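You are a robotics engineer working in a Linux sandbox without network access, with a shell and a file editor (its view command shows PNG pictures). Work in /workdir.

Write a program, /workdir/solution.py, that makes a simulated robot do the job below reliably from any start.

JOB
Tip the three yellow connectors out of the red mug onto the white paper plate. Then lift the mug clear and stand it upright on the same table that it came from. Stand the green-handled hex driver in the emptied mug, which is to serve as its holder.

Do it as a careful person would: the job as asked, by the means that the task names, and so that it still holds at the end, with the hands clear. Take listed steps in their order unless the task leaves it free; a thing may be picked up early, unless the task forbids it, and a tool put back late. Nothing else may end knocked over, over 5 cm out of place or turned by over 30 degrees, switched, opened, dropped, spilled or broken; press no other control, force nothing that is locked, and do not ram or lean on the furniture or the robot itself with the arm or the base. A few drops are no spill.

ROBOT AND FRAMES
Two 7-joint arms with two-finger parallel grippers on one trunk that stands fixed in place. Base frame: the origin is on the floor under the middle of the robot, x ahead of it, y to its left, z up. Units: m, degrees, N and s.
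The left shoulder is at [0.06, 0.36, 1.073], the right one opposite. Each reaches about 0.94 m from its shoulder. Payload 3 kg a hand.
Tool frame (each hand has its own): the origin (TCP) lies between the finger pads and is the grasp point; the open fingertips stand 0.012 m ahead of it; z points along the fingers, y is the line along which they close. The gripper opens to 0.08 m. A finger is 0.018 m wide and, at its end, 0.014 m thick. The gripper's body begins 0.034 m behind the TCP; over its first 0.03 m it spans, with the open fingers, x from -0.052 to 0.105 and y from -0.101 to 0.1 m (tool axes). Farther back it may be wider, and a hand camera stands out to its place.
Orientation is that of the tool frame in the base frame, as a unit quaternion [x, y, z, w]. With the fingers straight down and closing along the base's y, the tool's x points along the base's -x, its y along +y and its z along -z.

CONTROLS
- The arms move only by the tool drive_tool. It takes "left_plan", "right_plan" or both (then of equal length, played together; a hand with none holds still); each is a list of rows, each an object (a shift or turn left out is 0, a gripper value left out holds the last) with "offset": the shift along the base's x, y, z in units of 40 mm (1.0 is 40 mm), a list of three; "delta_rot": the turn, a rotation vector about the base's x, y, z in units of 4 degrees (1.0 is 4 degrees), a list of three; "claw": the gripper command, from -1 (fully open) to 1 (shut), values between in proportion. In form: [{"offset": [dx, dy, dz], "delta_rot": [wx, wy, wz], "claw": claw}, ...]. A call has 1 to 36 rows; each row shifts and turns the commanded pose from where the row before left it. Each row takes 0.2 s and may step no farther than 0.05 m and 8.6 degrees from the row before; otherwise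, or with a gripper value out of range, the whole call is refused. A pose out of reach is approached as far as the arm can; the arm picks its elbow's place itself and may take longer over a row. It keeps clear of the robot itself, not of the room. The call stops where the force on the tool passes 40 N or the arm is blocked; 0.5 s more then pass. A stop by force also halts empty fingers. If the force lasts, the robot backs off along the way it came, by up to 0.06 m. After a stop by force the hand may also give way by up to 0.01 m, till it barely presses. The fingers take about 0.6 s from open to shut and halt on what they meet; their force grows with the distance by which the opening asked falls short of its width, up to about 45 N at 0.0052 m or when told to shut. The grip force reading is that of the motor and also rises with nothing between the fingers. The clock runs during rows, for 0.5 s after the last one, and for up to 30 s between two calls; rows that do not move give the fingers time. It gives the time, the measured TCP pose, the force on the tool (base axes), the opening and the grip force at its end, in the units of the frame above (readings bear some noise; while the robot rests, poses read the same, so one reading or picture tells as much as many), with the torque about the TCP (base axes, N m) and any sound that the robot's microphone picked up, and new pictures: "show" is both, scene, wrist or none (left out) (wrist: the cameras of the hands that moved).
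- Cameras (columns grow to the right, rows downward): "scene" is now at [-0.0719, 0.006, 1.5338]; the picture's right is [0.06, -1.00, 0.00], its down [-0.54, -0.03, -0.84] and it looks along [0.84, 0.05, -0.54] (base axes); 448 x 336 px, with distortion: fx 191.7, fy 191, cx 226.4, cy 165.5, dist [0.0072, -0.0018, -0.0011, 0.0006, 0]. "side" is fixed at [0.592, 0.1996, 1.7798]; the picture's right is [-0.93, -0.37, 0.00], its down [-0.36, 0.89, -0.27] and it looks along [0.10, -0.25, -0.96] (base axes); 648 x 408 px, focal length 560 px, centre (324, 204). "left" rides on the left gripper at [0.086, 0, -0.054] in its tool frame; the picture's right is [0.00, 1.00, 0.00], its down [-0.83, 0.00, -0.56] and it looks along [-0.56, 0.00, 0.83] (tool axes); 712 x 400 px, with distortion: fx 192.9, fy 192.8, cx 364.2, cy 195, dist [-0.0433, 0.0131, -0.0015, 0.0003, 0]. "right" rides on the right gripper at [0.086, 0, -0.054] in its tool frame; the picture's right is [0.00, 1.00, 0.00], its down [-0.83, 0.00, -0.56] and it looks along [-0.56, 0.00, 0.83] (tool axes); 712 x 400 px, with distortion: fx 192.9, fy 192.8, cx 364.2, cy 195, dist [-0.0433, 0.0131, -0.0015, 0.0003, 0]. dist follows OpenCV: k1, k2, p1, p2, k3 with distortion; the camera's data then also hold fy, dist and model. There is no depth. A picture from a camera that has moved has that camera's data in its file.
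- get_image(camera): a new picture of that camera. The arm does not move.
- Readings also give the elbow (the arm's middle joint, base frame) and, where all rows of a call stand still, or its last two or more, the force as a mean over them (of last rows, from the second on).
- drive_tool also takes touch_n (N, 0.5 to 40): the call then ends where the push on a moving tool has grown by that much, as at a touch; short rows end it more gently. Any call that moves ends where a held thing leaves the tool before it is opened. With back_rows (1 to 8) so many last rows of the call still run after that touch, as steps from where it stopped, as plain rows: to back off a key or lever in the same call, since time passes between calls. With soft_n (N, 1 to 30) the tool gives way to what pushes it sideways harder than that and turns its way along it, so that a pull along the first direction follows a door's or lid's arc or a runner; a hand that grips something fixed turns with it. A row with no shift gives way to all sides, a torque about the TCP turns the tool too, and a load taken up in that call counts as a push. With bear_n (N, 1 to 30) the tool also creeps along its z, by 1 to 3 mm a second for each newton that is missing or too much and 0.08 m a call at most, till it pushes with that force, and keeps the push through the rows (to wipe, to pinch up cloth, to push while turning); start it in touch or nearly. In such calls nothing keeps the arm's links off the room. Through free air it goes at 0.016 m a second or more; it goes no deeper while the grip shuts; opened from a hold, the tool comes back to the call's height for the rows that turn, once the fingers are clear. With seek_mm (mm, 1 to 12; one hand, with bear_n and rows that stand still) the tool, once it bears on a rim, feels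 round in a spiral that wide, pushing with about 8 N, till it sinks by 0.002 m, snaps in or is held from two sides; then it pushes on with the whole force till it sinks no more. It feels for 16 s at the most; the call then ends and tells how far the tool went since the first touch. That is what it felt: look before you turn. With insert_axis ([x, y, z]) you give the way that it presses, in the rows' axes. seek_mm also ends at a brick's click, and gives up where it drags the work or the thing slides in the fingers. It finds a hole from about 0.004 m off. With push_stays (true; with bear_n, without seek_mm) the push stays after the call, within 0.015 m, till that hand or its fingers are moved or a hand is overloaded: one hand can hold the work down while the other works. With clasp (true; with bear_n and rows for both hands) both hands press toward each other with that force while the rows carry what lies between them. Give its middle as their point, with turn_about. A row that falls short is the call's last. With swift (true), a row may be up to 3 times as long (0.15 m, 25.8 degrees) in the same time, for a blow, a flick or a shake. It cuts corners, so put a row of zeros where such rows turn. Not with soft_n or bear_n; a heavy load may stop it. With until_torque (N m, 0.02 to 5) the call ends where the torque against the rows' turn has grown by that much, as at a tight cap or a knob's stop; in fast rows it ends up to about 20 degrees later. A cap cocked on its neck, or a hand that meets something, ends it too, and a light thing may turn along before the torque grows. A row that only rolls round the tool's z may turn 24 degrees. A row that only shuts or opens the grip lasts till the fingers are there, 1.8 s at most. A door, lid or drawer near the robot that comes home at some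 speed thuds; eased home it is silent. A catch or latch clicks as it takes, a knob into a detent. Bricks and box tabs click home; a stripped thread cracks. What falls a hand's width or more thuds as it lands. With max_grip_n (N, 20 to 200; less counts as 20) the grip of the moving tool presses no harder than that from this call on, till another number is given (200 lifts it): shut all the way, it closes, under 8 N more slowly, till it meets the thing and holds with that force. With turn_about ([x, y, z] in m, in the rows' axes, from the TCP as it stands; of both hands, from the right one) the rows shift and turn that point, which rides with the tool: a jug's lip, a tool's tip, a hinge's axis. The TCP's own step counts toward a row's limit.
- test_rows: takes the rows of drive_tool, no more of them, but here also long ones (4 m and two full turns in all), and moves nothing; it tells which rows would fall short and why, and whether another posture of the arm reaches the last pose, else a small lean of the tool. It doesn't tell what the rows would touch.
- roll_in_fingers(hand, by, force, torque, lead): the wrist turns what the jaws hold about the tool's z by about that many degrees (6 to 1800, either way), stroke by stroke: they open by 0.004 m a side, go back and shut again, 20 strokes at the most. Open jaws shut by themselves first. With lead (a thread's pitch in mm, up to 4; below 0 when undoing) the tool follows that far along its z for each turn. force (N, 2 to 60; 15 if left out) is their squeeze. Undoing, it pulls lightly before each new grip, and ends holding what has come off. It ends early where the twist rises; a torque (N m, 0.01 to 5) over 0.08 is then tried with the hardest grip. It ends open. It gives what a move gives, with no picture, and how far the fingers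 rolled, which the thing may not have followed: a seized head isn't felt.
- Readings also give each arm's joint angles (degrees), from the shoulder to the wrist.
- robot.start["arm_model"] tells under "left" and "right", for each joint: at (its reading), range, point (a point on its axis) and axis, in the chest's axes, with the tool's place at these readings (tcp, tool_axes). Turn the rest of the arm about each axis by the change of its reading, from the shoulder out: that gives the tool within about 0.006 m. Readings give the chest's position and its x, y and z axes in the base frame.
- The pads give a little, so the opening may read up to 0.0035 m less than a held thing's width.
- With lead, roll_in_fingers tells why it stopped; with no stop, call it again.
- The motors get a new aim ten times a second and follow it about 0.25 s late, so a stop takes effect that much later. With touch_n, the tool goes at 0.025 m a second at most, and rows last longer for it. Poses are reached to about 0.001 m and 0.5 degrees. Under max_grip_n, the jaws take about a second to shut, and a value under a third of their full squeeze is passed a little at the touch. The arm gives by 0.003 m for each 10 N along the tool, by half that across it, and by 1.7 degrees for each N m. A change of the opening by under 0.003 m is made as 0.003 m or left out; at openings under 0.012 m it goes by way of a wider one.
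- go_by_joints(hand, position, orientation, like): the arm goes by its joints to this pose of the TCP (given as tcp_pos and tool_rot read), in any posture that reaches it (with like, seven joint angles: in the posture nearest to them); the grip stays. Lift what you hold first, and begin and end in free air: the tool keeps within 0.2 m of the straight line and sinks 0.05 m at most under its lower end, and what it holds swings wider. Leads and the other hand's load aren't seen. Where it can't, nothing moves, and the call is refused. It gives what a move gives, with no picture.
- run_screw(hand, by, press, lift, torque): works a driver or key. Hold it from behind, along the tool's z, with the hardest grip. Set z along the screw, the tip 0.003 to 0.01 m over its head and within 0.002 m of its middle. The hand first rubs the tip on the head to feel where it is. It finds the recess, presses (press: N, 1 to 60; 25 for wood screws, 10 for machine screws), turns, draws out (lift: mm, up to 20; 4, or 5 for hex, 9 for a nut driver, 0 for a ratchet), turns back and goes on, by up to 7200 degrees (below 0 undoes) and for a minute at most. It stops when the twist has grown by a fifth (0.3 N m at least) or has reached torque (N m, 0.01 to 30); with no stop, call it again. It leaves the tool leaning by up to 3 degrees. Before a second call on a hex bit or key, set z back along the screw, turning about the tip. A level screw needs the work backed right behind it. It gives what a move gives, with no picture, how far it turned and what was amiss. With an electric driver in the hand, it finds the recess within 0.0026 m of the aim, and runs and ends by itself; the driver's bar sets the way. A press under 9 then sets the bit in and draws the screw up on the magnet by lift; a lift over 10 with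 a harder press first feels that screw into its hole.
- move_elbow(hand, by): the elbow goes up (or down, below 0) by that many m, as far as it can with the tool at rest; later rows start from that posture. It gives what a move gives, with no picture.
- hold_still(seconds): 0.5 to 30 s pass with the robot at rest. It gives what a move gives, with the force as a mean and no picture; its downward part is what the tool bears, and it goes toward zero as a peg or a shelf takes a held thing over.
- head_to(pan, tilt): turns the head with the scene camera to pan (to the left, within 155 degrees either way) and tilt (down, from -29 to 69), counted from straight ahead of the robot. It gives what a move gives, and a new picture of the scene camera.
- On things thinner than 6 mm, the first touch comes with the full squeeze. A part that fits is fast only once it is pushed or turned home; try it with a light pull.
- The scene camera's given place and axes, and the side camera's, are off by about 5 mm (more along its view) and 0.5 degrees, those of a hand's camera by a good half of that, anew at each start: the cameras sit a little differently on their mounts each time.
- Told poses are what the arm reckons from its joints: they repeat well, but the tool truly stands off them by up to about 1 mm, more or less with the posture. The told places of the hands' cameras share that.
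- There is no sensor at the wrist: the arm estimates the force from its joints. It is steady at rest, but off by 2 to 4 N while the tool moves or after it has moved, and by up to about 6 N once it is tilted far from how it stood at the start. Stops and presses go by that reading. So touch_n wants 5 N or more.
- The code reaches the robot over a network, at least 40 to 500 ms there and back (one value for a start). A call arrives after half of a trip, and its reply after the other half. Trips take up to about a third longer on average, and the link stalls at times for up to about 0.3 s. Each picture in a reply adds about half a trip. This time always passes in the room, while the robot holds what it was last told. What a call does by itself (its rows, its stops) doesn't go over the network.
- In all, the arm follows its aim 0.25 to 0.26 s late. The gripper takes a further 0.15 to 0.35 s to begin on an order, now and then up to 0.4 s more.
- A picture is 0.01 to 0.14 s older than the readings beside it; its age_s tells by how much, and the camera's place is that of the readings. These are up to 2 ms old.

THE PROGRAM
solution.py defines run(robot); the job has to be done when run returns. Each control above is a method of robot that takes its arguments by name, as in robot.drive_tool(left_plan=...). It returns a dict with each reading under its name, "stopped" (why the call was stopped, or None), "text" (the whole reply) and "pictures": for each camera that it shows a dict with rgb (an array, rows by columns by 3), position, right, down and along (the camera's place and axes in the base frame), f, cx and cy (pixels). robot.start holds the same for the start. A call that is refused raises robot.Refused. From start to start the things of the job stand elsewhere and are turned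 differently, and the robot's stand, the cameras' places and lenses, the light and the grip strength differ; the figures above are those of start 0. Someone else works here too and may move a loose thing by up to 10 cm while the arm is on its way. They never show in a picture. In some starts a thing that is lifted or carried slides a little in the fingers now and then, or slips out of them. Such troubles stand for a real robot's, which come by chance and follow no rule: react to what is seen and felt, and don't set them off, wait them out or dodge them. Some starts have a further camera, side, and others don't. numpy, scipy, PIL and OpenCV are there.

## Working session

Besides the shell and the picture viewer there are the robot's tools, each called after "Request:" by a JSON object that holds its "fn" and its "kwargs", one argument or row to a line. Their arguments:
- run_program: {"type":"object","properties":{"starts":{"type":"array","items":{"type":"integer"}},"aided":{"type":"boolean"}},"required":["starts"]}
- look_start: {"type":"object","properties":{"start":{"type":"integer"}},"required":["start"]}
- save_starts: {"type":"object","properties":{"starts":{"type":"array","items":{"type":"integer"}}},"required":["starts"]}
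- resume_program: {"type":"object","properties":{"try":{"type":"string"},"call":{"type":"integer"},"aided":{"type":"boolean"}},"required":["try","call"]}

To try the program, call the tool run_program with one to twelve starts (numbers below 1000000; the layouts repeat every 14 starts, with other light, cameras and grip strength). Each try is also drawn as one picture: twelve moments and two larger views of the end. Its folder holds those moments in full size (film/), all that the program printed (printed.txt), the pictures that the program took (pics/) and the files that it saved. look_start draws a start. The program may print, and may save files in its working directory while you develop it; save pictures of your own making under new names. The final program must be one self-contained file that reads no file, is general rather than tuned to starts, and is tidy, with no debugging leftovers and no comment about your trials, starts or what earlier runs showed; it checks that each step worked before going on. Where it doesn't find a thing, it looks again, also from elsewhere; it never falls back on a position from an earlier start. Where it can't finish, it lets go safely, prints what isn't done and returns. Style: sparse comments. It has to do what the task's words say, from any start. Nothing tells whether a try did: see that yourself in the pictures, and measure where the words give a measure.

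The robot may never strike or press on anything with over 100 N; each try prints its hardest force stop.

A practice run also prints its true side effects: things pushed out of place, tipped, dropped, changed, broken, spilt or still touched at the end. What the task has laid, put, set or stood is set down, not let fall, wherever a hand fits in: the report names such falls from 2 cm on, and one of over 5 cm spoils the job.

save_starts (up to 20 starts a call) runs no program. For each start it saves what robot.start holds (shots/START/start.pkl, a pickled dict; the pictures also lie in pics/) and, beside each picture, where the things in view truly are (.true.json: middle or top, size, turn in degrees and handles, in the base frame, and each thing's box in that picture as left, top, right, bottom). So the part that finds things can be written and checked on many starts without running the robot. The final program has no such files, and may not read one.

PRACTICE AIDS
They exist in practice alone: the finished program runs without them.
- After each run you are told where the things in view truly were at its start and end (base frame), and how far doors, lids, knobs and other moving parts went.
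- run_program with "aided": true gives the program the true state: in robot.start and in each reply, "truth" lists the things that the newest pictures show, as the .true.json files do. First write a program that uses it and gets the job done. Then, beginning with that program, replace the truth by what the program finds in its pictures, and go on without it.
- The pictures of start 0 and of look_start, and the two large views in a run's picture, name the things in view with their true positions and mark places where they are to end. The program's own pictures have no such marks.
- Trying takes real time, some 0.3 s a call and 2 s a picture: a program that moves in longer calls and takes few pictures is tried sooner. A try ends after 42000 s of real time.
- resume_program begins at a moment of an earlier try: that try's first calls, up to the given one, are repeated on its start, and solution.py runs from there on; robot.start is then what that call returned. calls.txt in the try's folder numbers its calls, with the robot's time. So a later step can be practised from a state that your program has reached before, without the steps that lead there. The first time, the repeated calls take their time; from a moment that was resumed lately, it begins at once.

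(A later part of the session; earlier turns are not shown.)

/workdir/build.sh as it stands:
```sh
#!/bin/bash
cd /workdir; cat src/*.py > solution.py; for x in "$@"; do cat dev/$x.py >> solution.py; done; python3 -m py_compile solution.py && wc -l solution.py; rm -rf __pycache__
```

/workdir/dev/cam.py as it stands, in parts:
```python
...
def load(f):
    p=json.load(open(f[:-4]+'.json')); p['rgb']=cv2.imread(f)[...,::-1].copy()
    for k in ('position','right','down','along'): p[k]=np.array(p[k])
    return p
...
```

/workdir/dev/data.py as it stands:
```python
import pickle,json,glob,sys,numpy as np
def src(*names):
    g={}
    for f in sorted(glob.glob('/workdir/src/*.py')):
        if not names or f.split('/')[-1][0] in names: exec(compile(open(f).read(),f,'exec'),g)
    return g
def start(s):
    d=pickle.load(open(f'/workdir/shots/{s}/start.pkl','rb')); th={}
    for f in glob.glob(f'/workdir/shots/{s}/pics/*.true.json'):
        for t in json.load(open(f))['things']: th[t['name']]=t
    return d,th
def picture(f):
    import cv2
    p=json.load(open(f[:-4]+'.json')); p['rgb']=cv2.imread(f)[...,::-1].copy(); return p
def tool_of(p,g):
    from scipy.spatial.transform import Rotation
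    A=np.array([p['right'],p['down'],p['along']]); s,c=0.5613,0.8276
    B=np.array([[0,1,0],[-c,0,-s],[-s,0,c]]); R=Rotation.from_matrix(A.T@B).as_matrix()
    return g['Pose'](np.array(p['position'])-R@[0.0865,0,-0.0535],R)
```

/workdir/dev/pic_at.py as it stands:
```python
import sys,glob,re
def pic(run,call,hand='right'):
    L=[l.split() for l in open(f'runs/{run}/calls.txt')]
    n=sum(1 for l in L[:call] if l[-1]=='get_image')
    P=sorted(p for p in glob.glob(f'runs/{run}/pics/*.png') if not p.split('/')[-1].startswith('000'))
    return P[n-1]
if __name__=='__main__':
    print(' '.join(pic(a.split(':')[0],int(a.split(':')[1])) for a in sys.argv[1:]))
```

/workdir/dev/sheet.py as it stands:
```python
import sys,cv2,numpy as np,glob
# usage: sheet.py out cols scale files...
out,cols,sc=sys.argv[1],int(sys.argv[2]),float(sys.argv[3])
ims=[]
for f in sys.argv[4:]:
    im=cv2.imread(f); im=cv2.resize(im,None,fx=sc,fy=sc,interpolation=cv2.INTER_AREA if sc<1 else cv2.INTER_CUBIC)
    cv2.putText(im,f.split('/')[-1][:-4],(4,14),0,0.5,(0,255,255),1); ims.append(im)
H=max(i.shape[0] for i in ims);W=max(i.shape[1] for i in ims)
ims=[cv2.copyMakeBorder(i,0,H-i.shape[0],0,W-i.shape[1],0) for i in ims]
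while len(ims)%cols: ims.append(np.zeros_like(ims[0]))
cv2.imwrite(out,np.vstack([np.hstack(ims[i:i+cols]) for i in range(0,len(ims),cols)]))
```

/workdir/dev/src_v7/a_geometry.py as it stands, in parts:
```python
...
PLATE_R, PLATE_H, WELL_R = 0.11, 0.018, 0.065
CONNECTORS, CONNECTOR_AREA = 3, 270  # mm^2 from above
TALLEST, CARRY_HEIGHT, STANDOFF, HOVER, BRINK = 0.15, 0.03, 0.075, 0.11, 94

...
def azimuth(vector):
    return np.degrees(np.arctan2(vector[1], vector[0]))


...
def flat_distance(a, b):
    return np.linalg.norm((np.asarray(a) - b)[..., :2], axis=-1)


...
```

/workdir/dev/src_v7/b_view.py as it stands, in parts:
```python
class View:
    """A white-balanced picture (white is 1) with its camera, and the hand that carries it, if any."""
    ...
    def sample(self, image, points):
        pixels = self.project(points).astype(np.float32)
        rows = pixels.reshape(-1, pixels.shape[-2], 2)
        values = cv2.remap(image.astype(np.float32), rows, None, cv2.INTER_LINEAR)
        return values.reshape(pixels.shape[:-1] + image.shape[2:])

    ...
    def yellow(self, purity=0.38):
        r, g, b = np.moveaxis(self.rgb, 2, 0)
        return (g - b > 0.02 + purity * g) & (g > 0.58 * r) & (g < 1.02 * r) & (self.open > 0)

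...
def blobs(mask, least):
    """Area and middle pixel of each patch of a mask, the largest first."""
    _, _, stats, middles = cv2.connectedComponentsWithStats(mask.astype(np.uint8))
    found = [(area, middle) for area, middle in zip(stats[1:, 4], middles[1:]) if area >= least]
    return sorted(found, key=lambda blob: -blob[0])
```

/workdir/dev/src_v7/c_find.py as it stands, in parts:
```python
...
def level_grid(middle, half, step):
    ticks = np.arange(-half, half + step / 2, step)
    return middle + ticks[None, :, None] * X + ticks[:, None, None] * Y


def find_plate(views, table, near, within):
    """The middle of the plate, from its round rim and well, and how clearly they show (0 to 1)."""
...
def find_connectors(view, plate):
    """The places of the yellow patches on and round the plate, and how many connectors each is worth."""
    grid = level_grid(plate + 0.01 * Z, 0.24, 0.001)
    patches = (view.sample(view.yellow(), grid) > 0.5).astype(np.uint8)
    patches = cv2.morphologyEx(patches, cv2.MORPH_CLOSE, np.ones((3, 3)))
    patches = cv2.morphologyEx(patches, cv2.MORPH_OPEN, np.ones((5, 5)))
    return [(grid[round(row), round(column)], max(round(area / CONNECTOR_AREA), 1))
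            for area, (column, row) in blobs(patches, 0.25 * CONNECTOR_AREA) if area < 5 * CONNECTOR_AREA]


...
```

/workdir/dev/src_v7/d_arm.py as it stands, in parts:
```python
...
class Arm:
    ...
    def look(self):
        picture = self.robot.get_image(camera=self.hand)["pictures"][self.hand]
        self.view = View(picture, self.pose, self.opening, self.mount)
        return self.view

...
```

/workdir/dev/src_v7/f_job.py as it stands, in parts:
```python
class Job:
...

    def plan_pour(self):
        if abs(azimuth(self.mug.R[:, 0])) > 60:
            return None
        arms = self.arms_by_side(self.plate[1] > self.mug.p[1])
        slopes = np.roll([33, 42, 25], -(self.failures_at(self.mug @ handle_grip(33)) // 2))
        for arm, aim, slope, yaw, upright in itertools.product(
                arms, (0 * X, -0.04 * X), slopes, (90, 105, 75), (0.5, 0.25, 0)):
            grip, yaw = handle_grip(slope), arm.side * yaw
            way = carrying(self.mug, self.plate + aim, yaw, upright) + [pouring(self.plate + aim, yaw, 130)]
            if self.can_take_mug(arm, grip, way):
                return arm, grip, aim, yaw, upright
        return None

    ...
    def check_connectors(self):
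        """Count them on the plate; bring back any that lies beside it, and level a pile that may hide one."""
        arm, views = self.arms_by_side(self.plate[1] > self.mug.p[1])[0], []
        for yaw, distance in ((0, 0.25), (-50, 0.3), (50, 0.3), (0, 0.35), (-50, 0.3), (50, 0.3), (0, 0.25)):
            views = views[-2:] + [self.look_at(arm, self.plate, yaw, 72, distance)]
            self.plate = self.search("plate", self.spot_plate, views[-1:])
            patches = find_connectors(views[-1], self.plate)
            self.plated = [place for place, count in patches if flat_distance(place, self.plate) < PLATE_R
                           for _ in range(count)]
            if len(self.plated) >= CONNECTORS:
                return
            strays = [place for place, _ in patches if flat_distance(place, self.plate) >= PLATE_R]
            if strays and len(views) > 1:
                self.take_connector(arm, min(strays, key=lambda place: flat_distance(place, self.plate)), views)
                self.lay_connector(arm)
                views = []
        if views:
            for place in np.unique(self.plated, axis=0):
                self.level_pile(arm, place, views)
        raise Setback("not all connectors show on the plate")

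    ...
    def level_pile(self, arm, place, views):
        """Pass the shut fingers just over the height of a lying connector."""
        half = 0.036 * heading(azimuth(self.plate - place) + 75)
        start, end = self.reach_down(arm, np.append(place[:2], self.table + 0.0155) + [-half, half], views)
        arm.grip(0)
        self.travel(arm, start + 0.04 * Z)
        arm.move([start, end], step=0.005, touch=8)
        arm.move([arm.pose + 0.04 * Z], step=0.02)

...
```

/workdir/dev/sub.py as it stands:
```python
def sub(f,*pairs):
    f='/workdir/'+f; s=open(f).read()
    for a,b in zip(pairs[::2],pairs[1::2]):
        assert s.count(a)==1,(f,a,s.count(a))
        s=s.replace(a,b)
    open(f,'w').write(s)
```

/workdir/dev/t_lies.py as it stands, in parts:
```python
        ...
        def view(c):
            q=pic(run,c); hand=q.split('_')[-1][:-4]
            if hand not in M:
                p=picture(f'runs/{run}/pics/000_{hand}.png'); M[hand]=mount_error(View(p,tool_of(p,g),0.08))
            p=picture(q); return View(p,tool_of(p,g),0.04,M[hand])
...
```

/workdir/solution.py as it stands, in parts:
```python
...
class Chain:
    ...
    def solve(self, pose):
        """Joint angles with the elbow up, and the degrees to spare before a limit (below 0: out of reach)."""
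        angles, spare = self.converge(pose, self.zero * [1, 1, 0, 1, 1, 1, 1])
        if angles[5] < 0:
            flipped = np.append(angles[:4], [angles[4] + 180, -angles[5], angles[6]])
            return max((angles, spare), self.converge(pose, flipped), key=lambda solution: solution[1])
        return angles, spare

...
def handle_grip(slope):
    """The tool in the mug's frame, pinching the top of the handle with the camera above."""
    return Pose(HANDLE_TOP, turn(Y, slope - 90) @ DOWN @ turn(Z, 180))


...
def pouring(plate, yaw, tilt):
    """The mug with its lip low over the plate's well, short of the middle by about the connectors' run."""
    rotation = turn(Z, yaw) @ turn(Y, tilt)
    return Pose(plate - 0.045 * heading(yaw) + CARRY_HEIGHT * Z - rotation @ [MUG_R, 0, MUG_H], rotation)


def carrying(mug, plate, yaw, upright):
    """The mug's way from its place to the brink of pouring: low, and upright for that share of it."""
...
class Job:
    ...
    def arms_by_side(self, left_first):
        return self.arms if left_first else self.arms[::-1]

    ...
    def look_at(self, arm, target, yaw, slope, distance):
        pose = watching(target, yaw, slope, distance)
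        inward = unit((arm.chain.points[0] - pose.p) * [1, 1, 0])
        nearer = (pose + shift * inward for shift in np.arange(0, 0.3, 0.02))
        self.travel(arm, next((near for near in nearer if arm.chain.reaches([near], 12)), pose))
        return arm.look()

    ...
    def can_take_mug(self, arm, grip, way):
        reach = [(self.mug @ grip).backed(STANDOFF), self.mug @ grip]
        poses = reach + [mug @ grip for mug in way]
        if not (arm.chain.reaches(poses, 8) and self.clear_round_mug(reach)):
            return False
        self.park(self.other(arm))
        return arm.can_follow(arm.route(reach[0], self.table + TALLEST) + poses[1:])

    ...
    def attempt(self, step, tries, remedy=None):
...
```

```bash
cd /workdir; for f in runs/0{08,09,10,11,12,13,15,21,25,39,40,41,45}_*/log.txt; do grep -H "SETBACK it slipped" $f | grep -v "empty_mug\|stand_driver" | sed 's/runs.//; s/.log.txt//' | cut -c1-70; done; for f in runs/0{08,09,10,11,12,13,15,21,25,39,40,41,45}_*/log.txt; do echo $f; done | wc -l;  grep -c "stand_driver SETBACK it slipped" runs/0{08,09,10,11,12,13,15,21,25,39,40,41,45}_*/log.txt | grep -v ":0" | tr '\n' ' '
```

```text
009_start12:169s c205 lay_driver SETBACK it slipped out of the fingers
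009_start12:248s c323 take_driver SETBACK it slipped out of the finger
009_start12:325s c444 lay_driver SETBACK it slipped out of the fingers
009_start12:514s c745 lay_driver SETBACK it slipped out of the fingers
010_start3:98s c51 take_driver SETBACK it slipped out of the fingers
010_start3:144s c74 take_driver SETBACK it slipped out of the fingers
012_start114:23s c18 pour SETBACK it slipped out of the fingers
013_start123:103s c74 insert_driver SETBACK it slipped out of the fing
015_start124:110s c76 insert_driver SETBACK it slipped out of the fing
015_start132:30s c20 pour SETBACK it slipped out of the fingers
015_start135:23s c16 take_mug SETBACK it slipped out of the fingers
021_start132:154s c98 insert_driver SETBACK it slipped out of the fing
021_start135:27s c18 pour SETBACK it slipped out of the fingers
021_start137:24s c18 pour SETBACK it slipped out of the fingers
021_start138:108s c76 insert_driver SETBACK it slipped out of the fing
021_start144:129s c78 insert_driver SETBACK it slipped out of the fing
021_start145:60s c38 put_mug SETBACK it slipped out of the fingers
021_start145:60s c38 clear_hands SETBACK it slipped out of the fingers
025_start137:109s c76 insert_driver SETBACK it slipped out of the fing
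025_start149:110s c76 insert_driver SETBACK it slipped out of the fing
025_start149:150s c102 insert_driver SETBACK it slipped out of the fin
025_start149:190s c128 insert_driver SETBACK it slipped out of the fin
025_start149:229s c153 take_driver SETBACK it slipped out of the finge
025_start151:123s c76 insert_driver SETBACK it slipped out of the fing
025_start153:113s c76 insert_driver SETBACK it slipped out of the fing
025_start153:152s c102 insert_driver SETBACK it slipped out of the fin
040_start162:26s c21 pour SETBACK it slipped out of the fingers
040_start169:116s c81 insert_driver SETBACK it slipped out of the fing
041_start186:129s c82 insert_driver SETBACK it slipped out of the fing
041_start187:146s c81 insert_driver SETBACK it slipped out of the fing
041_start187:194s c108 take_driver SETBACK it slipped out of the finge
119
runs/009_start12/log.txt:4 runs/010_start3/log.txt:2 runs/013_start123/log.txt:1 runs/015_start124/log.txt:1 runs/021_start132/log.txt:1 runs/021_start138/log.txt:1 runs/021_start144/log.txt:1 runs/025_start137/log.txt:1 runs/025_start149/log.txt:4 runs/025_start151/log.txt:1 runs/025_start153/log.txt:2 runs/040_start169/log.txt:1 runs/041_start186/log.txt:1 runs/041_start187/log.txt:2 
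```

```bash
cd /workdir; cat > dev/t_200.py <<'E'
import sys; sys.path.insert(0,'dev')
from data import *; from pic_at import pic
import cv2
g=src(); globals().update(g)
run='047_start200'
L=[l.split() for l in open(f'runs/{run}/calls.txt')]
crops=[]
for c in range(66,135):
    if L[c-1][-1]!='get_image': continue
    f=pic(run,c)
    if 'right' not in f: continue
    p=picture(f); t=tool_of(p,g); v=View(p,t)
    plate,s=find_plate([v],0.74,np.array([0.67,-0.26,0.74]),0.05)
    r=find_connectors(v,plate)
    print(c,L[c-1][1],plate.round(3)[:2],round(s,2),[((q-plate)[:2].round(3).tolist(),n) for q,n in r])
    grid=level_grid(plate+0.01*Z,0.12,0.001)
    im=(v.sample(v.rgb,grid).clip(0,1.2)*210).astype(np.uint8)[...,::-1].copy(); cv2.putText(im,str(c),(3,14),0,0.5,(0,0,255),1); crops.append(im)
crops=crops[:20]
while len(crops)%5: crops.append(crops[0]*0)
cv2.imwrite('view/p200.png',np.vstack([np.hstack(crops[i:i+5]) for i in range(0,len(crops),5)]))
E
python3 dev/t_200.py
```

```text
73 102.7 [ 0.666 -0.26 ] 0.73 [([-0.012, -0.001], 1), ([0.01, -0.01], 1)]
78 111.2 [ 0.668 -0.262] 0.74 [([-0.011, 0.005], 1), ([0.009, -0.008], 1)]
80 114.2 [ 0.668 -0.262] 0.77 [([-0.01, 0.004], 1), ([0.01, -0.009], 1)]
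82 118.5 [ 0.666 -0.264] 0.74 [([-0.014, 0.001], 1), ([0.009, -0.007], 1)]
84 121.7 [ 0.666 -0.262] 0.73 [([-0.009, 0.004], 1), ([0.01, -0.009], 1)]
86 124.7 [ 0.668 -0.262] 0.76 [([-0.01, 0.004], 1), ([0.01, -0.01], 1)]
88 129.0 [ 0.666 -0.264] 0.78 [([-0.014, 0.002], 1), ([0.01, -0.007], 1)]
90 132.0 [ 0.668 -0.262] 0.73 [([-0.012, 0.003], 1), ([0.009, -0.009], 1)]
99 156.6 [ 0.67  -0.262] 0.47 [([0.001, 0.055], 2), ([-0.039, -0.02], 1)]
104 167.6 [ 0.668 -0.262] 0.69 [([0.005, 0.059], 1), ([-0.035, -0.017], 1)]
106 170.6 [ 0.67 -0.26] 0.71 [([0.005, 0.056], 1), ([-0.036, -0.02], 1)]
108 175.0 [ 0.666 -0.264] 0.71 [([0.006, 0.058], 1), ([-0.034, -0.015], 1)]
110 178.0 [ 0.666 -0.262] 0.67 [([0.007, 0.059], 1), ([-0.033, -0.017], 1)]
112 180.9 [ 0.67 -0.26] 0.71 [([0.005, 0.056], 1), ([-0.036, -0.02], 1)]
114 185.3 [ 0.666 -0.264] 0.68 [([0.007, 0.058], 1), ([-0.034, -0.015], 1)]
116 188.2 [ 0.668 -0.262] 0.68 [([0.006, 0.058], 1), ([-0.034, -0.017], 1)]
125 210.8 [ 0.676 -0.256] 0.52 [([0.018, 0.021], 1), ([0.044, 0.037], 1), ([-0.055, 0.029], 1)]
130 219.8 [ 0.672 -0.256] 0.65 [([0.021, 0.024], 1), ([0.049, 0.04], 1), ([-0.05, 0.035], 1)]
132 220.4 [ 0.672 -0.256] 0.66 [([0.021, 0.024], 1), ([0.049, 0.04], 1), ([-0.05, 0.035], 1)]
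```

View /workdir/view/p200.png

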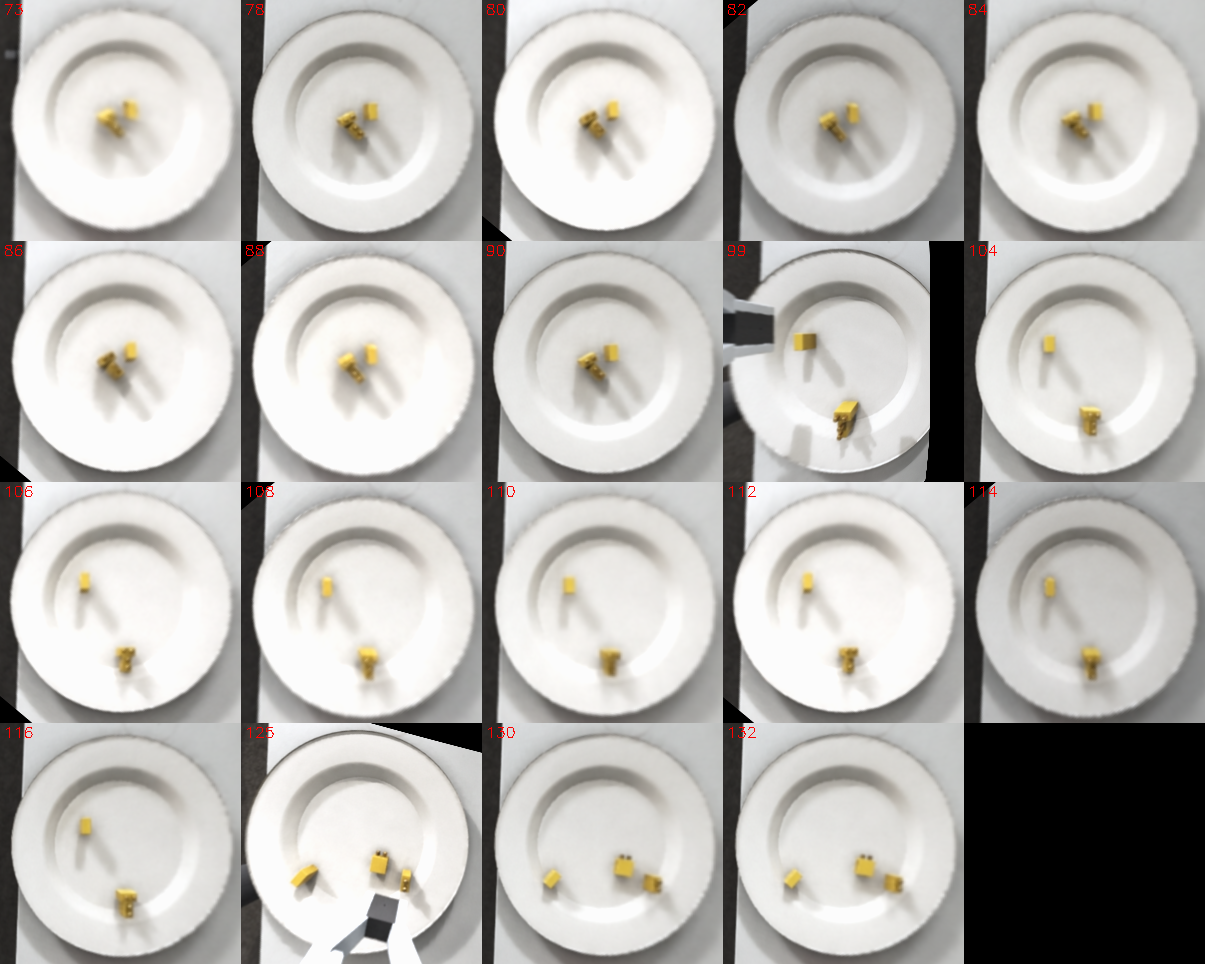

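```bash
cd /workdir; sed -n 76,96p runs/047_start202/calls.txt | tr '\n' ';'; python3 - <<'E'
import sys; sys.path.insert(0,'dev')
from pic_at import pic
import subprocess
L=[l.split() for l in open('runs/047_start202/calls.txt')]
F=[pic('047_start202',c) for c in range(80,92) if L[c-1][-1]=='get_image']
print(F); subprocess.run(['python3','dev/sheet.py','view/s202.png','2','0.85']+F[:4])
E
```

```text
76 120.6 s get_image;77 123.3 s drive_tool;78 124.9 s drive_tool;79 126.9 s drive_tool;80 133.3 s drive_tool;81 133.5 s get_image;82 135.1 s drive_tool;83 135.4 s get_image;84 136.6 s drive_tool;85 136.8 s get_image;86 140.3 s drive_tool;87 140.6 s get_image;88 141.8 s drive_tool;89 142.0 s get_image;90 143.2 s drive_tool;91 143.4 s get_image;92 144.6 s drive_tool;93 151.6 s drive_tool;94 156.0 s drive_tool;95 157.2 s drive_tool;96 159.3 s drive_tool;['runs/047_start202/pics/101_right.png', 'runs/047_start202/pics/103_right.png', 'runs/047_start202/pics/105_right.png', 'runs/047_start202/pics/108_right.png', 'runs/047_start202/pics/110_right.png', 'runs/047_start202/pics/112_right.png']
```

View /workdir/view/s202.png

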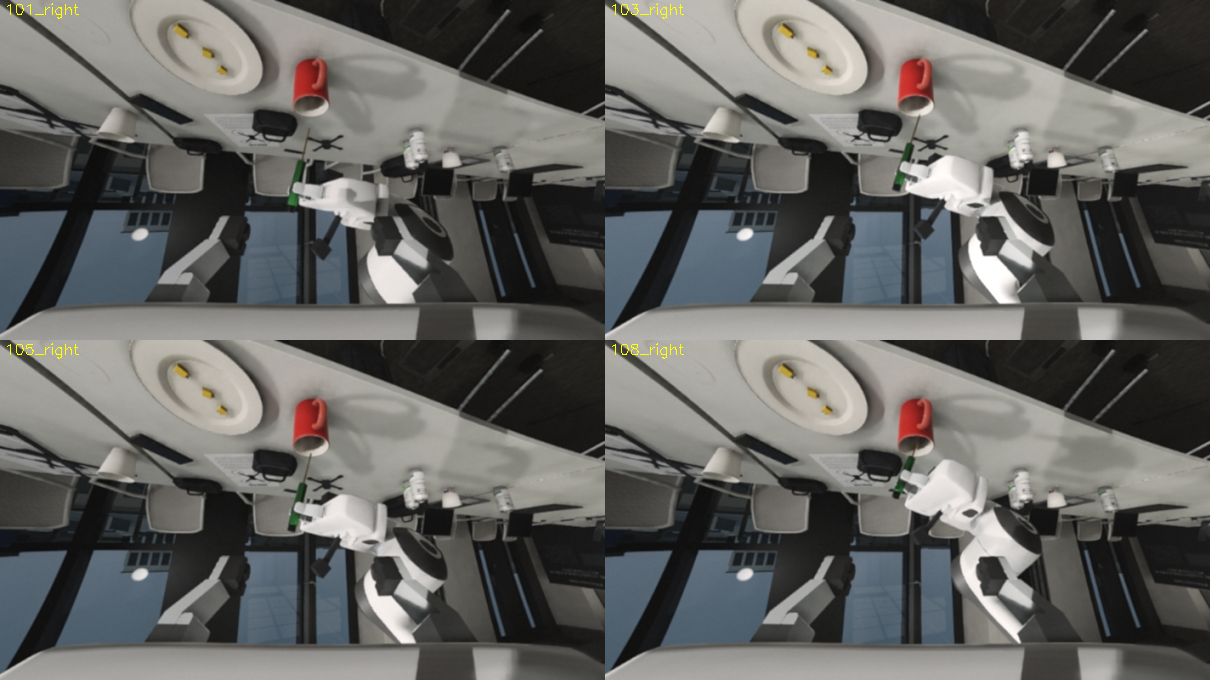

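```bash
cd /workdir; cat > dev/hull.py <<'E'

# ---- dev: pour from another heading, then gather views of the plate ----
import pickle as _pk
def _plan_pour(self):
    arms = self.arms_by_side(self.plate[1] > self.mug.p[1])
    for arm, yaw, slope, upright in itertools.product(arms, YAWS, (33, 42, 25), (0.5, 0.25)):
        grip, yaw, aim = handle_grip(slope), arm.side * yaw, 0 * X
        way = carrying(self.mug, self.plate + aim, yaw, upright) + [pouring(self.plate + aim, yaw, 130)]
        if self.can_take_mug(arm, grip, way):
            print(arm.hand, yaw, slope, upright, min(round(arm.chain.solve(m @ grip)[1]) for m in way))
            return arm, grip, aim, yaw, upright
Job.plan_pour = _plan_pour
YAWS = (125, 115, 105, 90)
def _run(robot):
    job = Job(robot)
    job.attempt(job.empty_mug, 3, job.recover)
    arm, views = job.arms[1], []
    for v in ((0, 72, 0.25), (-60, 40, 0.28), (0, 40, 0.28), (60, 40, 0.28), (0, 88, 0.2)):
        w = job.look_at(arm, job.plate, *v)
        views.append({k: (x if k != 'tool' else (x.p, x.R)) for k, x in w.__dict__.items()})
    _pk.dump((views, job.plate, _T['conn'], _T['paper plate']), open('hull.pkl', 'wb'))
E
./build.sh probe hull
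```

```text
1457 solution.py
```

Request:
{"fn": "run_program", "kwargs": {
  "starts": [200,201,202,204,205,206,210,211],
  "aided": true
}}

```text
start 200: the program ran to its end; ended at 96 s after 62 calls; force stops 0; side effects: none; picture: runs/048_start200/film.png
truly, at the start (base frame, m): mug middle [0.642, 0.02, 0.787], turned 180.0 degrees; paper plate middle [0.669, -0.264, 0.749], turned 69.0 degrees; power connector middle [0.646, 0.012, 0.751], turned 0.0 degrees; power connector middle [0.674, 0.012, 0.751], turned 0.0 degrees; power connector middle [0.66, 0.035, 0.751], turned 0.0 degrees; second window-side table top top [0.925, 0.363, 0.74], turned -88.0 degrees; hex driver middle [0.659, 0.316, 0.748], turned -4.0 degrees
truly, at the end (base frame, m): mug middle [0.641, 0.021, 0.787], turned 180.0 degrees; paper plate middle [0.669, -0.264, 0.749], turned 69.0 degrees; power connector middle [0.68, -0.299, 0.749], turned 56.0 degrees; power connector middle [0.647, -0.226, 0.753], turned -42.0 degrees; power connector middle [0.632, -0.29, 0.749], turned 41.0 degrees; second window-side table top top [0.925, 0.363, 0.74], turned -88.0 degrees; hex driver middle [0.659, 0.316, 0.748], turned -4.0 degrees; mobile phone middle [0.965, -0.386, 0.744], turned -50.0 degrees; tool pouch middle [0.887, -0.027, 0.791], turned 90.0 degrees; build sheet middle [1.052, -0.117, 0.74], its own corners [[0.877, -0.069, 0.74], [0.949, -0.267, 0.74], [1.228, -0.165, 0.741], [1.156, 0.032, 0.74]], 100% lying open; slim can middle [0.782, 0.516, 0.807], turned 55.0 degrees; paper cup middle [1.024, -0.517, 0.786], turned -24.0 degrees
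right -125 33 0.5 48

start 201: the program ran to its end; ended at 98 s after 64 calls; force stops 0; side effects: none; picture: runs/048_start201/film.png
truly, at the start (base frame, m): mug middle [0.642, -0.03, 0.787], turned 180.0 degrees; paper plate middle [0.669, -0.229, 0.749], turned 95.0 degrees; power connector middle [0.646, -0.038, 0.751], turned 0.0 degrees; power connector middle [0.674, -0.038, 0.751], turned 0.0 degrees; power connector middle [0.66, -0.015, 0.751], turned 0.0 degrees; second window-side table top top [0.925, 0.313, 0.74], turned -88.0 degrees; hex driver middle [0.621, 0.374, 0.748], turned -4.0 degrees; slim can middle [0.782, 0.466, 0.807], turned 55.0 degrees
truly, at the end (base frame, m): mug middle [0.641, -0.029, 0.787], turned 179.0 degrees; paper plate middle [0.669, -0.229, 0.749], turned 95.0 degrees; power connector middle [0.662, -0.265, 0.749], turned 142.0 degrees; power connector middle [0.675, -0.252, 0.749], turned 30.0 degrees; power connector middle [0.661, -0.206, 0.749], turned -76.0 degrees; second window-side table top top [0.925, 0.313, 0.74], turned -88.0 degrees; hex driver middle [0.621, 0.374, 0.748], turned -4.0 degrees; tool pouch middle [0.887, -0.077, 0.791], turned 90.0 degrees; mobile phone middle [0.965, -0.436, 0.744], turned -50.0 degrees; build sheet middle [1.052, -0.167, 0.74], its own corners [[0.877, -0.119, 0.74], [0.949, -0.317, 0.74], [1.228, -0.215, 0.741], [1.156, -0.018, 0.74]], 100% lying open; slim can middle [0.782, 0.466, 0.807], turned 55.0 degrees; slim can middle [0.876, 0.541, 0.807], turned 13.0 degrees
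right -125 33 0.5 42

start 202: the program ran to its end; ended at 107 s after 64 calls; force stops 0; side effects: none; picture: runs/048_start202/film.png
truly, at the start (base frame, m): mug middle [0.642, 0.02, 0.787], turned 180.0 degrees; paper plate middle [0.685, -0.198, 0.749], turned 99.0 degrees; power connector middle [0.646, 0.012, 0.751], turned 0.0 degrees; power connector middle [0.674, 0.012, 0.751], turned 0.0 degrees; power connector middle [0.66, 0.035, 0.751], turned 0.0 degrees; second window-side table top top [0.925, 0.363, 0.74], turned -88.0 degrees; hex driver middle [0.608, 0.324, 0.748], turned -62.0 degrees
truly, at the end (base frame, m): mug middle [0.641, 0.019, 0.787], turned -178.0 degrees; paper plate middle [0.685, -0.198, 0.749], turned 99.0 degrees; power connector middle [0.666, -0.211, 0.749], turned -67.0 degrees; power connector middle [0.689, -0.216, 0.749], turned 35.0 degrees; power connector middle [0.67, -0.195, 0.754], turned -31.0 degrees; second window-side table top top [0.925, 0.363, 0.74], turned -88.0 degrees; hex driver middle [0.608, 0.324, 0.748], turned -62.0 degrees; tool pouch middle [0.887, -0.027, 0.791], turned 90.0 degrees; mobile phone middle [0.965, -0.386, 0.744], turned -50.0 degrees; build sheet middle [1.052, -0.117, 0.74], its own corners [[0.877, -0.069, 0.74], [0.949, -0.267, 0.74], [1.228, -0.165, 0.741], [1.156, 0.032, 0.74]], 100% lying open; slim can middle [0.782, 0.516, 0.807], turned 55.0 degrees; paper cup middle [1.024, -0.517, 0.786], turned -24.0 degrees
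right -125 33 0.5 38

start 204: the program ran to its end; ended at 91 s after 62 calls; force stops 0; side effects: none; picture: runs/048_start204/film.png
truly, at the start (base frame, m): mug middle [0.642, 0.02, 0.787], turned 180.0 degrees; paper plate middle [0.674, -0.313, 0.749], turned 176.0 degrees; power connector middle [0.646, 0.012, 0.751], turned 0.0 degrees; power connector middle [0.674, 0.012, 0.751], turned 0.0 degrees; power connector middle [0.66, 0.035, 0.751], turned 0.0 degrees; second window-side table top top [0.925, 0.363, 0.74], turned -88.0 degrees; hex driver middle [0.751, 0.114, 0.748], turned -91.0 degrees
truly, at the end (base frame, m): mug middle [0.634, 0.008, 0.787], turned 180.0 degrees; paper plate middle [0.674, -0.313, 0.749], turned 176.0 degrees; power connector middle [0.692, -0.314, 0.749], turned 51.0 degrees; power connector middle [0.642, -0.324, 0.749], turned 69.0 degrees; power connector middle [0.648, -0.345, 0.749], turned -97.0 degrees; second window-side table top top [0.925, 0.363, 0.74], turned -88.0 degrees; hex driver middle [0.751, 0.114, 0.748], turned -91.0 degrees; mobile phone middle [0.965, -0.386, 0.744], turned -50.0 degrees; tool pouch middle [0.887, -0.027, 0.791], turned 90.0 degrees; paper cup middle [1.024, -0.517, 0.786], turned -24.0 degrees; slim can middle [0.782, 0.516, 0.807], turned 55.0 degrees; build sheet middle [1.052, -0.117, 0.74], its own corners [[0.877, -0.069, 0.74], [0.949, -0.267, 0.74], [1.228, -0.165, 0.741], [1.156, 0.032, 0.74]], 100% lying open
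right -125 33 0.5 48

start 205: the program ran to its end; ended at 90 s after 64 calls; force stops 0; side effects: none; picture: runs/048_start205/film.png
truly, at the start (base frame, m): mug middle [0.642, 0.07, 0.787], turned 180.0 degrees; paper plate middle [0.662, -0.206, 0.749], turned 4.0 degrees; power connector middle [0.646, 0.062, 0.751], turned 0.0 degrees; power connector middle [0.674, 0.062, 0.751], turned 0.0 degrees; second window-side table top top [0.925, 0.413, 0.74], turned -88.0 degrees; hex driver middle [0.79, 0.397, 0.748], turned 42.0 degrees
truly, at the end (base frame, m): mug middle [0.643, 0.07, 0.787], turned 179.0 degrees; paper plate middle [0.662, -0.206, 0.749], turned 3.0 degrees; power connector middle [0.64, -0.201, 0.753], turned 111.0 degrees; power connector middle [0.654, -0.193, 0.749], turned 38.0 degrees; power connector middle [0.639, -0.185, 0.753], turned 12.0 degrees; second window-side table top top [0.925, 0.413, 0.74], turned -88.0 degrees; hex driver middle [0.79, 0.397, 0.748], turned 42.0 degrees; tool pouch middle [0.887, 0.023, 0.791], turned 90.0 degrees; mobile phone middle [0.965, -0.336, 0.744], turned -50.0 degrees; build sheet middle [1.052, -0.067, 0.74], its own corners [[0.877, -0.019, 0.74], [0.949, -0.217, 0.74], [1.228, -0.115, 0.741], [1.156, 0.082, 0.74]], 100% lying open; paper cup middle [1.024, -0.467, 0.786], turned -24.0 degrees; slim can middle [0.782, 0.566, 0.807], turned 55.0 degrees
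right -125 33 0.5 42

start 206: the program ran to its end; ended at 100 s after 64 calls; force stops 0; side effects: none; picture: runs/048_start206/film.png
truly, at the start (base frame, m): mug middle [0.692, 0.07, 0.787], turned 180.0 degrees; paper plate middle [0.748, -0.133, 0.749], turned 3.0 degrees; power connector middle [0.696, 0.062, 0.751], turned 0.0 degrees; power connector middle [0.724, 0.062, 0.751], turned 0.0 degrees; power connector middle [0.71, 0.085, 0.751], turned 0.0 degrees; second window-side table top top [0.975, 0.413, 0.74], turned -88.0 degrees; hex driver middle [0.84, 0.206, 0.748], turned 13.0 degrees
truly, at the end (base frame, m): mug middle [0.691, 0.064, 0.787], turned 179.0 degrees; paper plate middle [0.748, -0.133, 0.749], turned 3.0 degrees; power connector middle [0.735, -0.172, 0.749], turned -29.0 degrees; power connector middle [0.748, -0.125, 0.749], turned 50.0 degrees; power connector middle [0.711, -0.152, 0.749], turned 67.0 degrees; second window-side table top top [0.975, 0.413, 0.74], turned -88.0 degrees; hex driver middle [0.84, 0.206, 0.748], turned 13.0 degrees; tool pouch middle [0.937, 0.023, 0.791], turned 90.0 degrees; mobile phone middle [1.015, -0.336, 0.744], turned -50.0 degrees; build sheet middle [1.102, -0.067, 0.74], its own corners [[0.927, -0.019, 0.74], [0.999, -0.217, 0.74], [1.278, -0.115, 0.741], [1.206, 0.082, 0.74]], 100% lying open; slim can middle [0.832, 0.566, 0.807], turned 55.0 degrees; paper cup middle [1.074, -0.467, 0.786], turned -24.0 degrees
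right -125 42 0.25 17

start 210: the program ran to its end; ended at 99 s after 66 calls; force stops 0; side effects: none; picture: runs/048_start210/film.png
truly, at the start (base frame, m): mug middle [0.692, 0.07, 0.787], turned 180.0 degrees; paper plate middle [0.712, -0.14, 0.749], turned -76.0 degrees; power connector middle [0.696, 0.062, 0.751], turned 0.0 degrees; power connector middle [0.724, 0.062, 0.751], turned 0.0 degrees; power connector middle [0.71, 0.085, 0.751], turned 0.0 degrees; second window-side table top top [0.975, 0.413, 0.74], turned -88.0 degrees; hex driver middle [0.811, 0.21, 0.748], turned -59.0 degrees
truly, at the end (base frame, m): mug middle [0.69, 0.071, 0.787], turned -179.0 degrees; paper plate middle [0.712, -0.14, 0.749], turned -76.0 degrees; power connector middle [0.716, -0.15, 0.749], turned 68.0 degrees; power connector middle [0.692, -0.127, 0.749], turned 69.0 degrees; power connector middle [0.688, -0.153, 0.749], turned 41.0 degrees; second window-side table top top [0.975, 0.413, 0.74], turned -88.0 degrees; hex driver middle [0.811, 0.21, 0.748], turned -59.0 degrees; tool pouch middle [0.937, 0.023, 0.791], turned 90.0 degrees; mobile phone middle [1.015, -0.336, 0.744], turned -50.0 degrees; build sheet middle [1.102, -0.067, 0.74], its own corners [[0.927, -0.019, 0.74], [0.999, -0.217, 0.74], [1.278, -0.115, 0.741], [1.206, 0.082, 0.74]], 100% lying open; slim can middle [0.832, 0.566, 0.807], turned 55.0 degrees; paper cup middle [1.074, -0.467, 0.786], turned -24.0 degrees
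right -125 33 0.25 28

start 211: the program ran to its end; ended at 100 s after 62 calls; force stops 0; side effects: none; picture: runs/048_start211/film.png
truly, at the start (base frame, m): mug middle [0.642, -0.03, 0.787], turned 180.0 degrees; paper plate middle [0.735, -0.366, 0.749], turned 95.0 degrees; power connector middle [0.646, -0.038, 0.751], turned 0.0 degrees; power connector middle [0.674, -0.038, 0.751], turned 0.0 degrees; power connector middle [0.66, -0.015, 0.751], turned 0.0 degrees; second window-side table top top [0.925, 0.313, 0.74], turned -88.0 degrees; hex driver middle [0.762, 0.095, 0.748], turned 143.0 degrees; slim can middle [0.782, 0.466, 0.807], turned 55.0 degrees
truly, at the end (base frame, m): mug middle [0.644, -0.029, 0.787], turned -179.0 degrees; paper plate middle [0.735, -0.366, 0.749], turned 95.0 degrees; power connector middle [0.717, -0.356, 0.753], turned -44.0 degrees; power connector middle [0.75, -0.389, 0.749], turned 150.0 degrees; power connector middle [0.741, -0.357, 0.749], turned 16.0 degrees; second window-side table top top [0.925, 0.313, 0.74], turned -88.0 degrees; hex driver middle [0.762, 0.095, 0.748], turned 143.0 degrees; mobile phone middle [0.965, -0.436, 0.744], turned -50.0 degrees; paper cup middle [1.024, -0.567, 0.786], turned -24.0 degrees; tool pouch middle [0.887, -0.077, 0.791], turned 90.0 degrees; build sheet middle [1.052, -0.167, 0.74], its own corners [[0.877, -0.119, 0.74], [0.949, -0.317, 0.74], [1.228, -0.215, 0.741], [1.156, -0.018, 0.74]], 100% lying open; slim can middle [0.782, 0.466, 0.807], turned 55.0 degrees; slim can middle [0.876, 0.541, 0.807], turned 13.0 degrees
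right -125 33 0.5 39
```

```bash
cd /workdir; cat > dev/t_hull.py <<'E'
import sys; sys.path.insert(0,'dev')
from data import *
import cv2, glob
from scipy import ndimage
g=src(); globals().update(g)
rows=[]
for f in sorted(glob.glob('runs/04[89]*/hull.pkl')+glob.glob('runs/05*/hull.pkl')):
    vs,plate,conn,pl=pickle.load(open(f,'rb')); V=[]
    for d in vs:
        v=View.__new__(View); v.__dict__=d; V.append(v)
    space=np.vstack([level_grid(plate+h*Z,0.11,0.001) for h in np.arange(0.004,0.03,0.001)])
    S=[v.sample(v.yellow(),space).reshape(26,221,221) for v in V]
    out=f[5:17]
    for name,idx in (('0123',[0,1,2,3]),('013',[0,1,3]),('4123',[4,1,2,3])):
        H=np.all([S[i]>0.5 for i in idx],axis=0)
        lab,n=ndimage.label(H.any(0)); vol=[int(H[:,lab==k].sum()) for k in range(1,n+1)]
        out+=f' | {name} {H.sum()} {sorted([x for x in vol if x>150])}'
    print(out, [round(c[2]*1000-740) for c in conn])
    grid=level_grid(plate+0.01*Z,0.06,0.001)
    rows.append(np.hstack([(v.sample(v.rgb,grid).clip(0,1.2)*210).astype(np.uint8)[...,::-1] for v in V]))
rows=rows[-8:]
cv2.imwrite('view/hull.png',np.hstack([np.vstack(rows[:4]),np.vstack(rows[4:])]))
E
python3 dev/t_hull.py
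```

```text
048_start200 | 0123 3838 [443, 1489, 1906] | 013 3915 [453, 1508, 1954] | 4123 3720 [432, 1371, 1917] [9, 13, 9]
048_start201 | 0123 5684 [1897, 3787] | 013 5858 [2010, 3848] | 4123 5582 [1884, 3698] [9, 9, 9]
048_start202 | 0123 5051 [574, 4476] | 013 5495 [923, 4571] | 4123 4730 [884, 1758, 2088] [9, 9, 14]
048_start204 | 0123 2861 [206, 674, 1913] | 013 3100 [234, 771, 2025] | 4123 2817 [194, 647, 1913] [9, 9, 9]
048_start205 | 0123 8106 [8106] | 013 8239 [8239] | 4123 7249 [7249] [13, 9, 13]
048_start206 | 0123 3343 [429, 1125, 1789] | 013 3415 [436, 1166, 1813] | 4123 3319 [425, 1109, 1785] [9, 9, 9]
048_start210 | 0123 5371 [1014, 1977, 2380] | 013 5563 [1114, 1999, 2450] | 4123 5192 [980, 1956, 2256] [9, 9, 9]
048_start211 | 0123 6239 [1253, 2185, 2801] | 013 6494 [1253, 2224, 3017] | 4123 6069 [1402, 2111, 2556] [13, 9, 9]
```

```bash
cd /workdir; cat > dev/t_area.py <<'E'
import sys; sys.path.insert(0,'dev')
from data import *
import cv2, glob
g=src(); globals().update(g)
for f in sorted(glob.glob('runs/04[89]*/hull.pkl')):
    vs,plate,conn,pl=pickle.load(open(f,'rb')); out=f[14:17]
    for d in vs:
        v=View.__new__(View); v.__dict__=d
        grid=level_grid(plate+0.01*Z,0.24,0.001)
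        p=(v.sample(v.yellow(),grid)>0.5).astype(np.uint8)
        p=cv2.morphologyEx(cv2.morphologyEx(p,cv2.MORPH_CLOSE,np.ones((3,3))),cv2.MORPH_OPEN,np.ones((5,5)))
        out+=' | '+' '.join(str(a) for a,_ in blobs(p,60))
    print(out,[round(c[2]*1000-740) for c in conn])
E
python3 dev/t_area.py
```

```text
200 | 257 253 165 | 257 156 | 347 344 317 | 404 330 318 | 252 250 147 [9, 13, 9]
201 | 583 244 | 526 273 | 664 322 | 628 341 | 562 249 [9, 9, 9]
202 | 586 | 775 | 964 | 1054 | 269 241 123 [9, 9, 14]
204 | 545 254 | 278 | 703 319 | 685 308 | 502 243 [9, 9, 9]
205 | 618 | 780 | 794 | 971 | 602 [13, 9, 13]
206 | 235 234 231 | 272 136 | 304 302 281 | 316 291 287 | 243 237 235 [9, 9, 9]
210 | 268 258 250 | 291 262 98 | 697 346 | 654 296 | 267 261 243 [9, 9, 9]
211 | 277 256 106 | 354 301 276 | 651 313 | 390 336 242 | 269 261 116 [13, 9, 9]
```

View /workdir/view/hull.png

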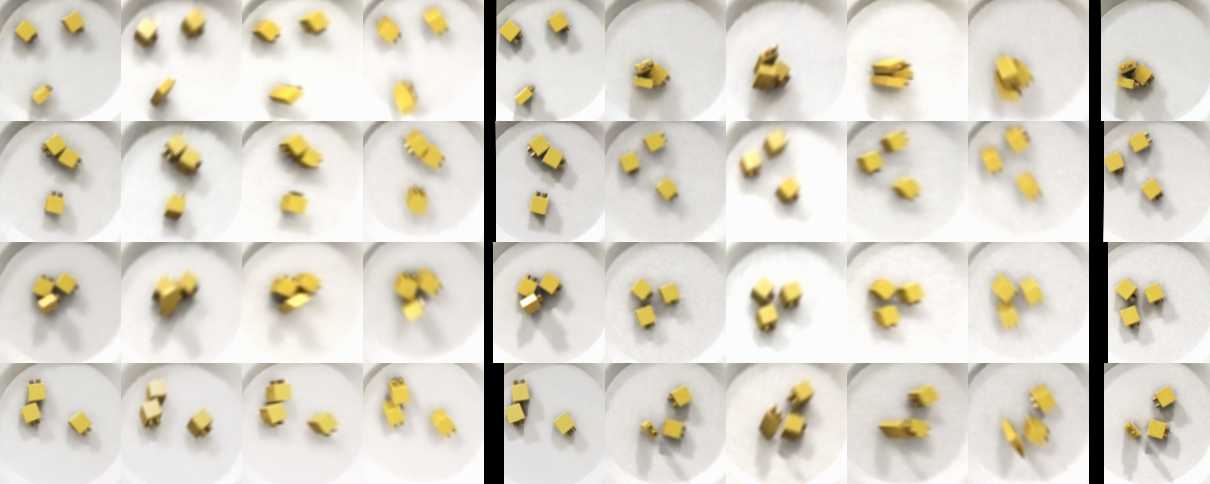

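```bash
cd /workdir; python3 - <<'E'
import sys; sys.path.insert(0,'dev')
from sub import sub
sub('src/a_geometry.py','''CONNECTORS, CONNECTOR_AREA = 3, 270  # mm^2 from above
''','''CONNECTORS, CONNECTOR_TOP, CONNECTOR_SIDE = 3, 235, 85  # mm^2 of yellow
''')
sub('src/c_find.py','''    return [(grid[round(row), round(column)], max(round(area / CONNECTOR_AREA), 1))
            for area, (column, row) in blobs(patches, 0.25 * CONNECTOR_AREA) if area < 5 * CONNECTOR_AREA]
''','''    single = CONNECTOR_TOP + CONNECTOR_SIDE * flat_distance(view.eye, plate) / (view.eye[2] - plate[2])
    return [(grid[round(row), round(column)], max(round(area / single), 1))
            for area, (column, row) in blobs(patches, 0.25 * single) if area < 5 * single]
''')
sub('src/f_job.py',
'''        for yaw, distance in ((0, 0.25), (-50, 0.3), (50, 0.3), (0, 0.35), (-50, 0.3), (50, 0.3), (0, 0.25)):
            views = views[-2:] + [self.look_at(arm, self.plate, yaw, 72, distance)]
''','''        for yaw, slope in ((0, 72), (60, 40), (0, 40), (-50, 72), (-60, 40), (30, 40), (50, 72), (0, 88)):
            views = views[-2:] + [self.look_at(arm, self.plate, yaw, slope, 0.28)]
''',
'''        if views:
            for place in np.unique(self.plated, axis=0):
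                self.level_pile(arm, place, views)
''','''        if views and self.plated:
            self.level_pile(arm, self.plated[0], views)
''',
'''azimuth(self.plate - place) + 75)''','''azimuth(self.plate - place) + 65)''',
'''    def plan_pour(self):
''','''    def plan_pour(self):
        """An arm, a grip and a manner of pouring, best with the mug well back from the table's near edge."""
''',
'''                arms, (0 * X, -0.04 * X), slopes, (90, 105, 75), (0.5, 0.25, 0)):
''','''                arms, (0.01 * X, -0.04 * X), slopes, (125, 105, 90, 75), (0.5, 0.25, 0)):
''')
E
sed -i 's/^SEED, DROPS = .*/SEED, DROPS = 0, [40, 48, 60, 80, -60]\nJob.stand_driver = lambda self: None/' dev/drop.py; ./build.sh probe drop
```

```text
1459 solution.py
```

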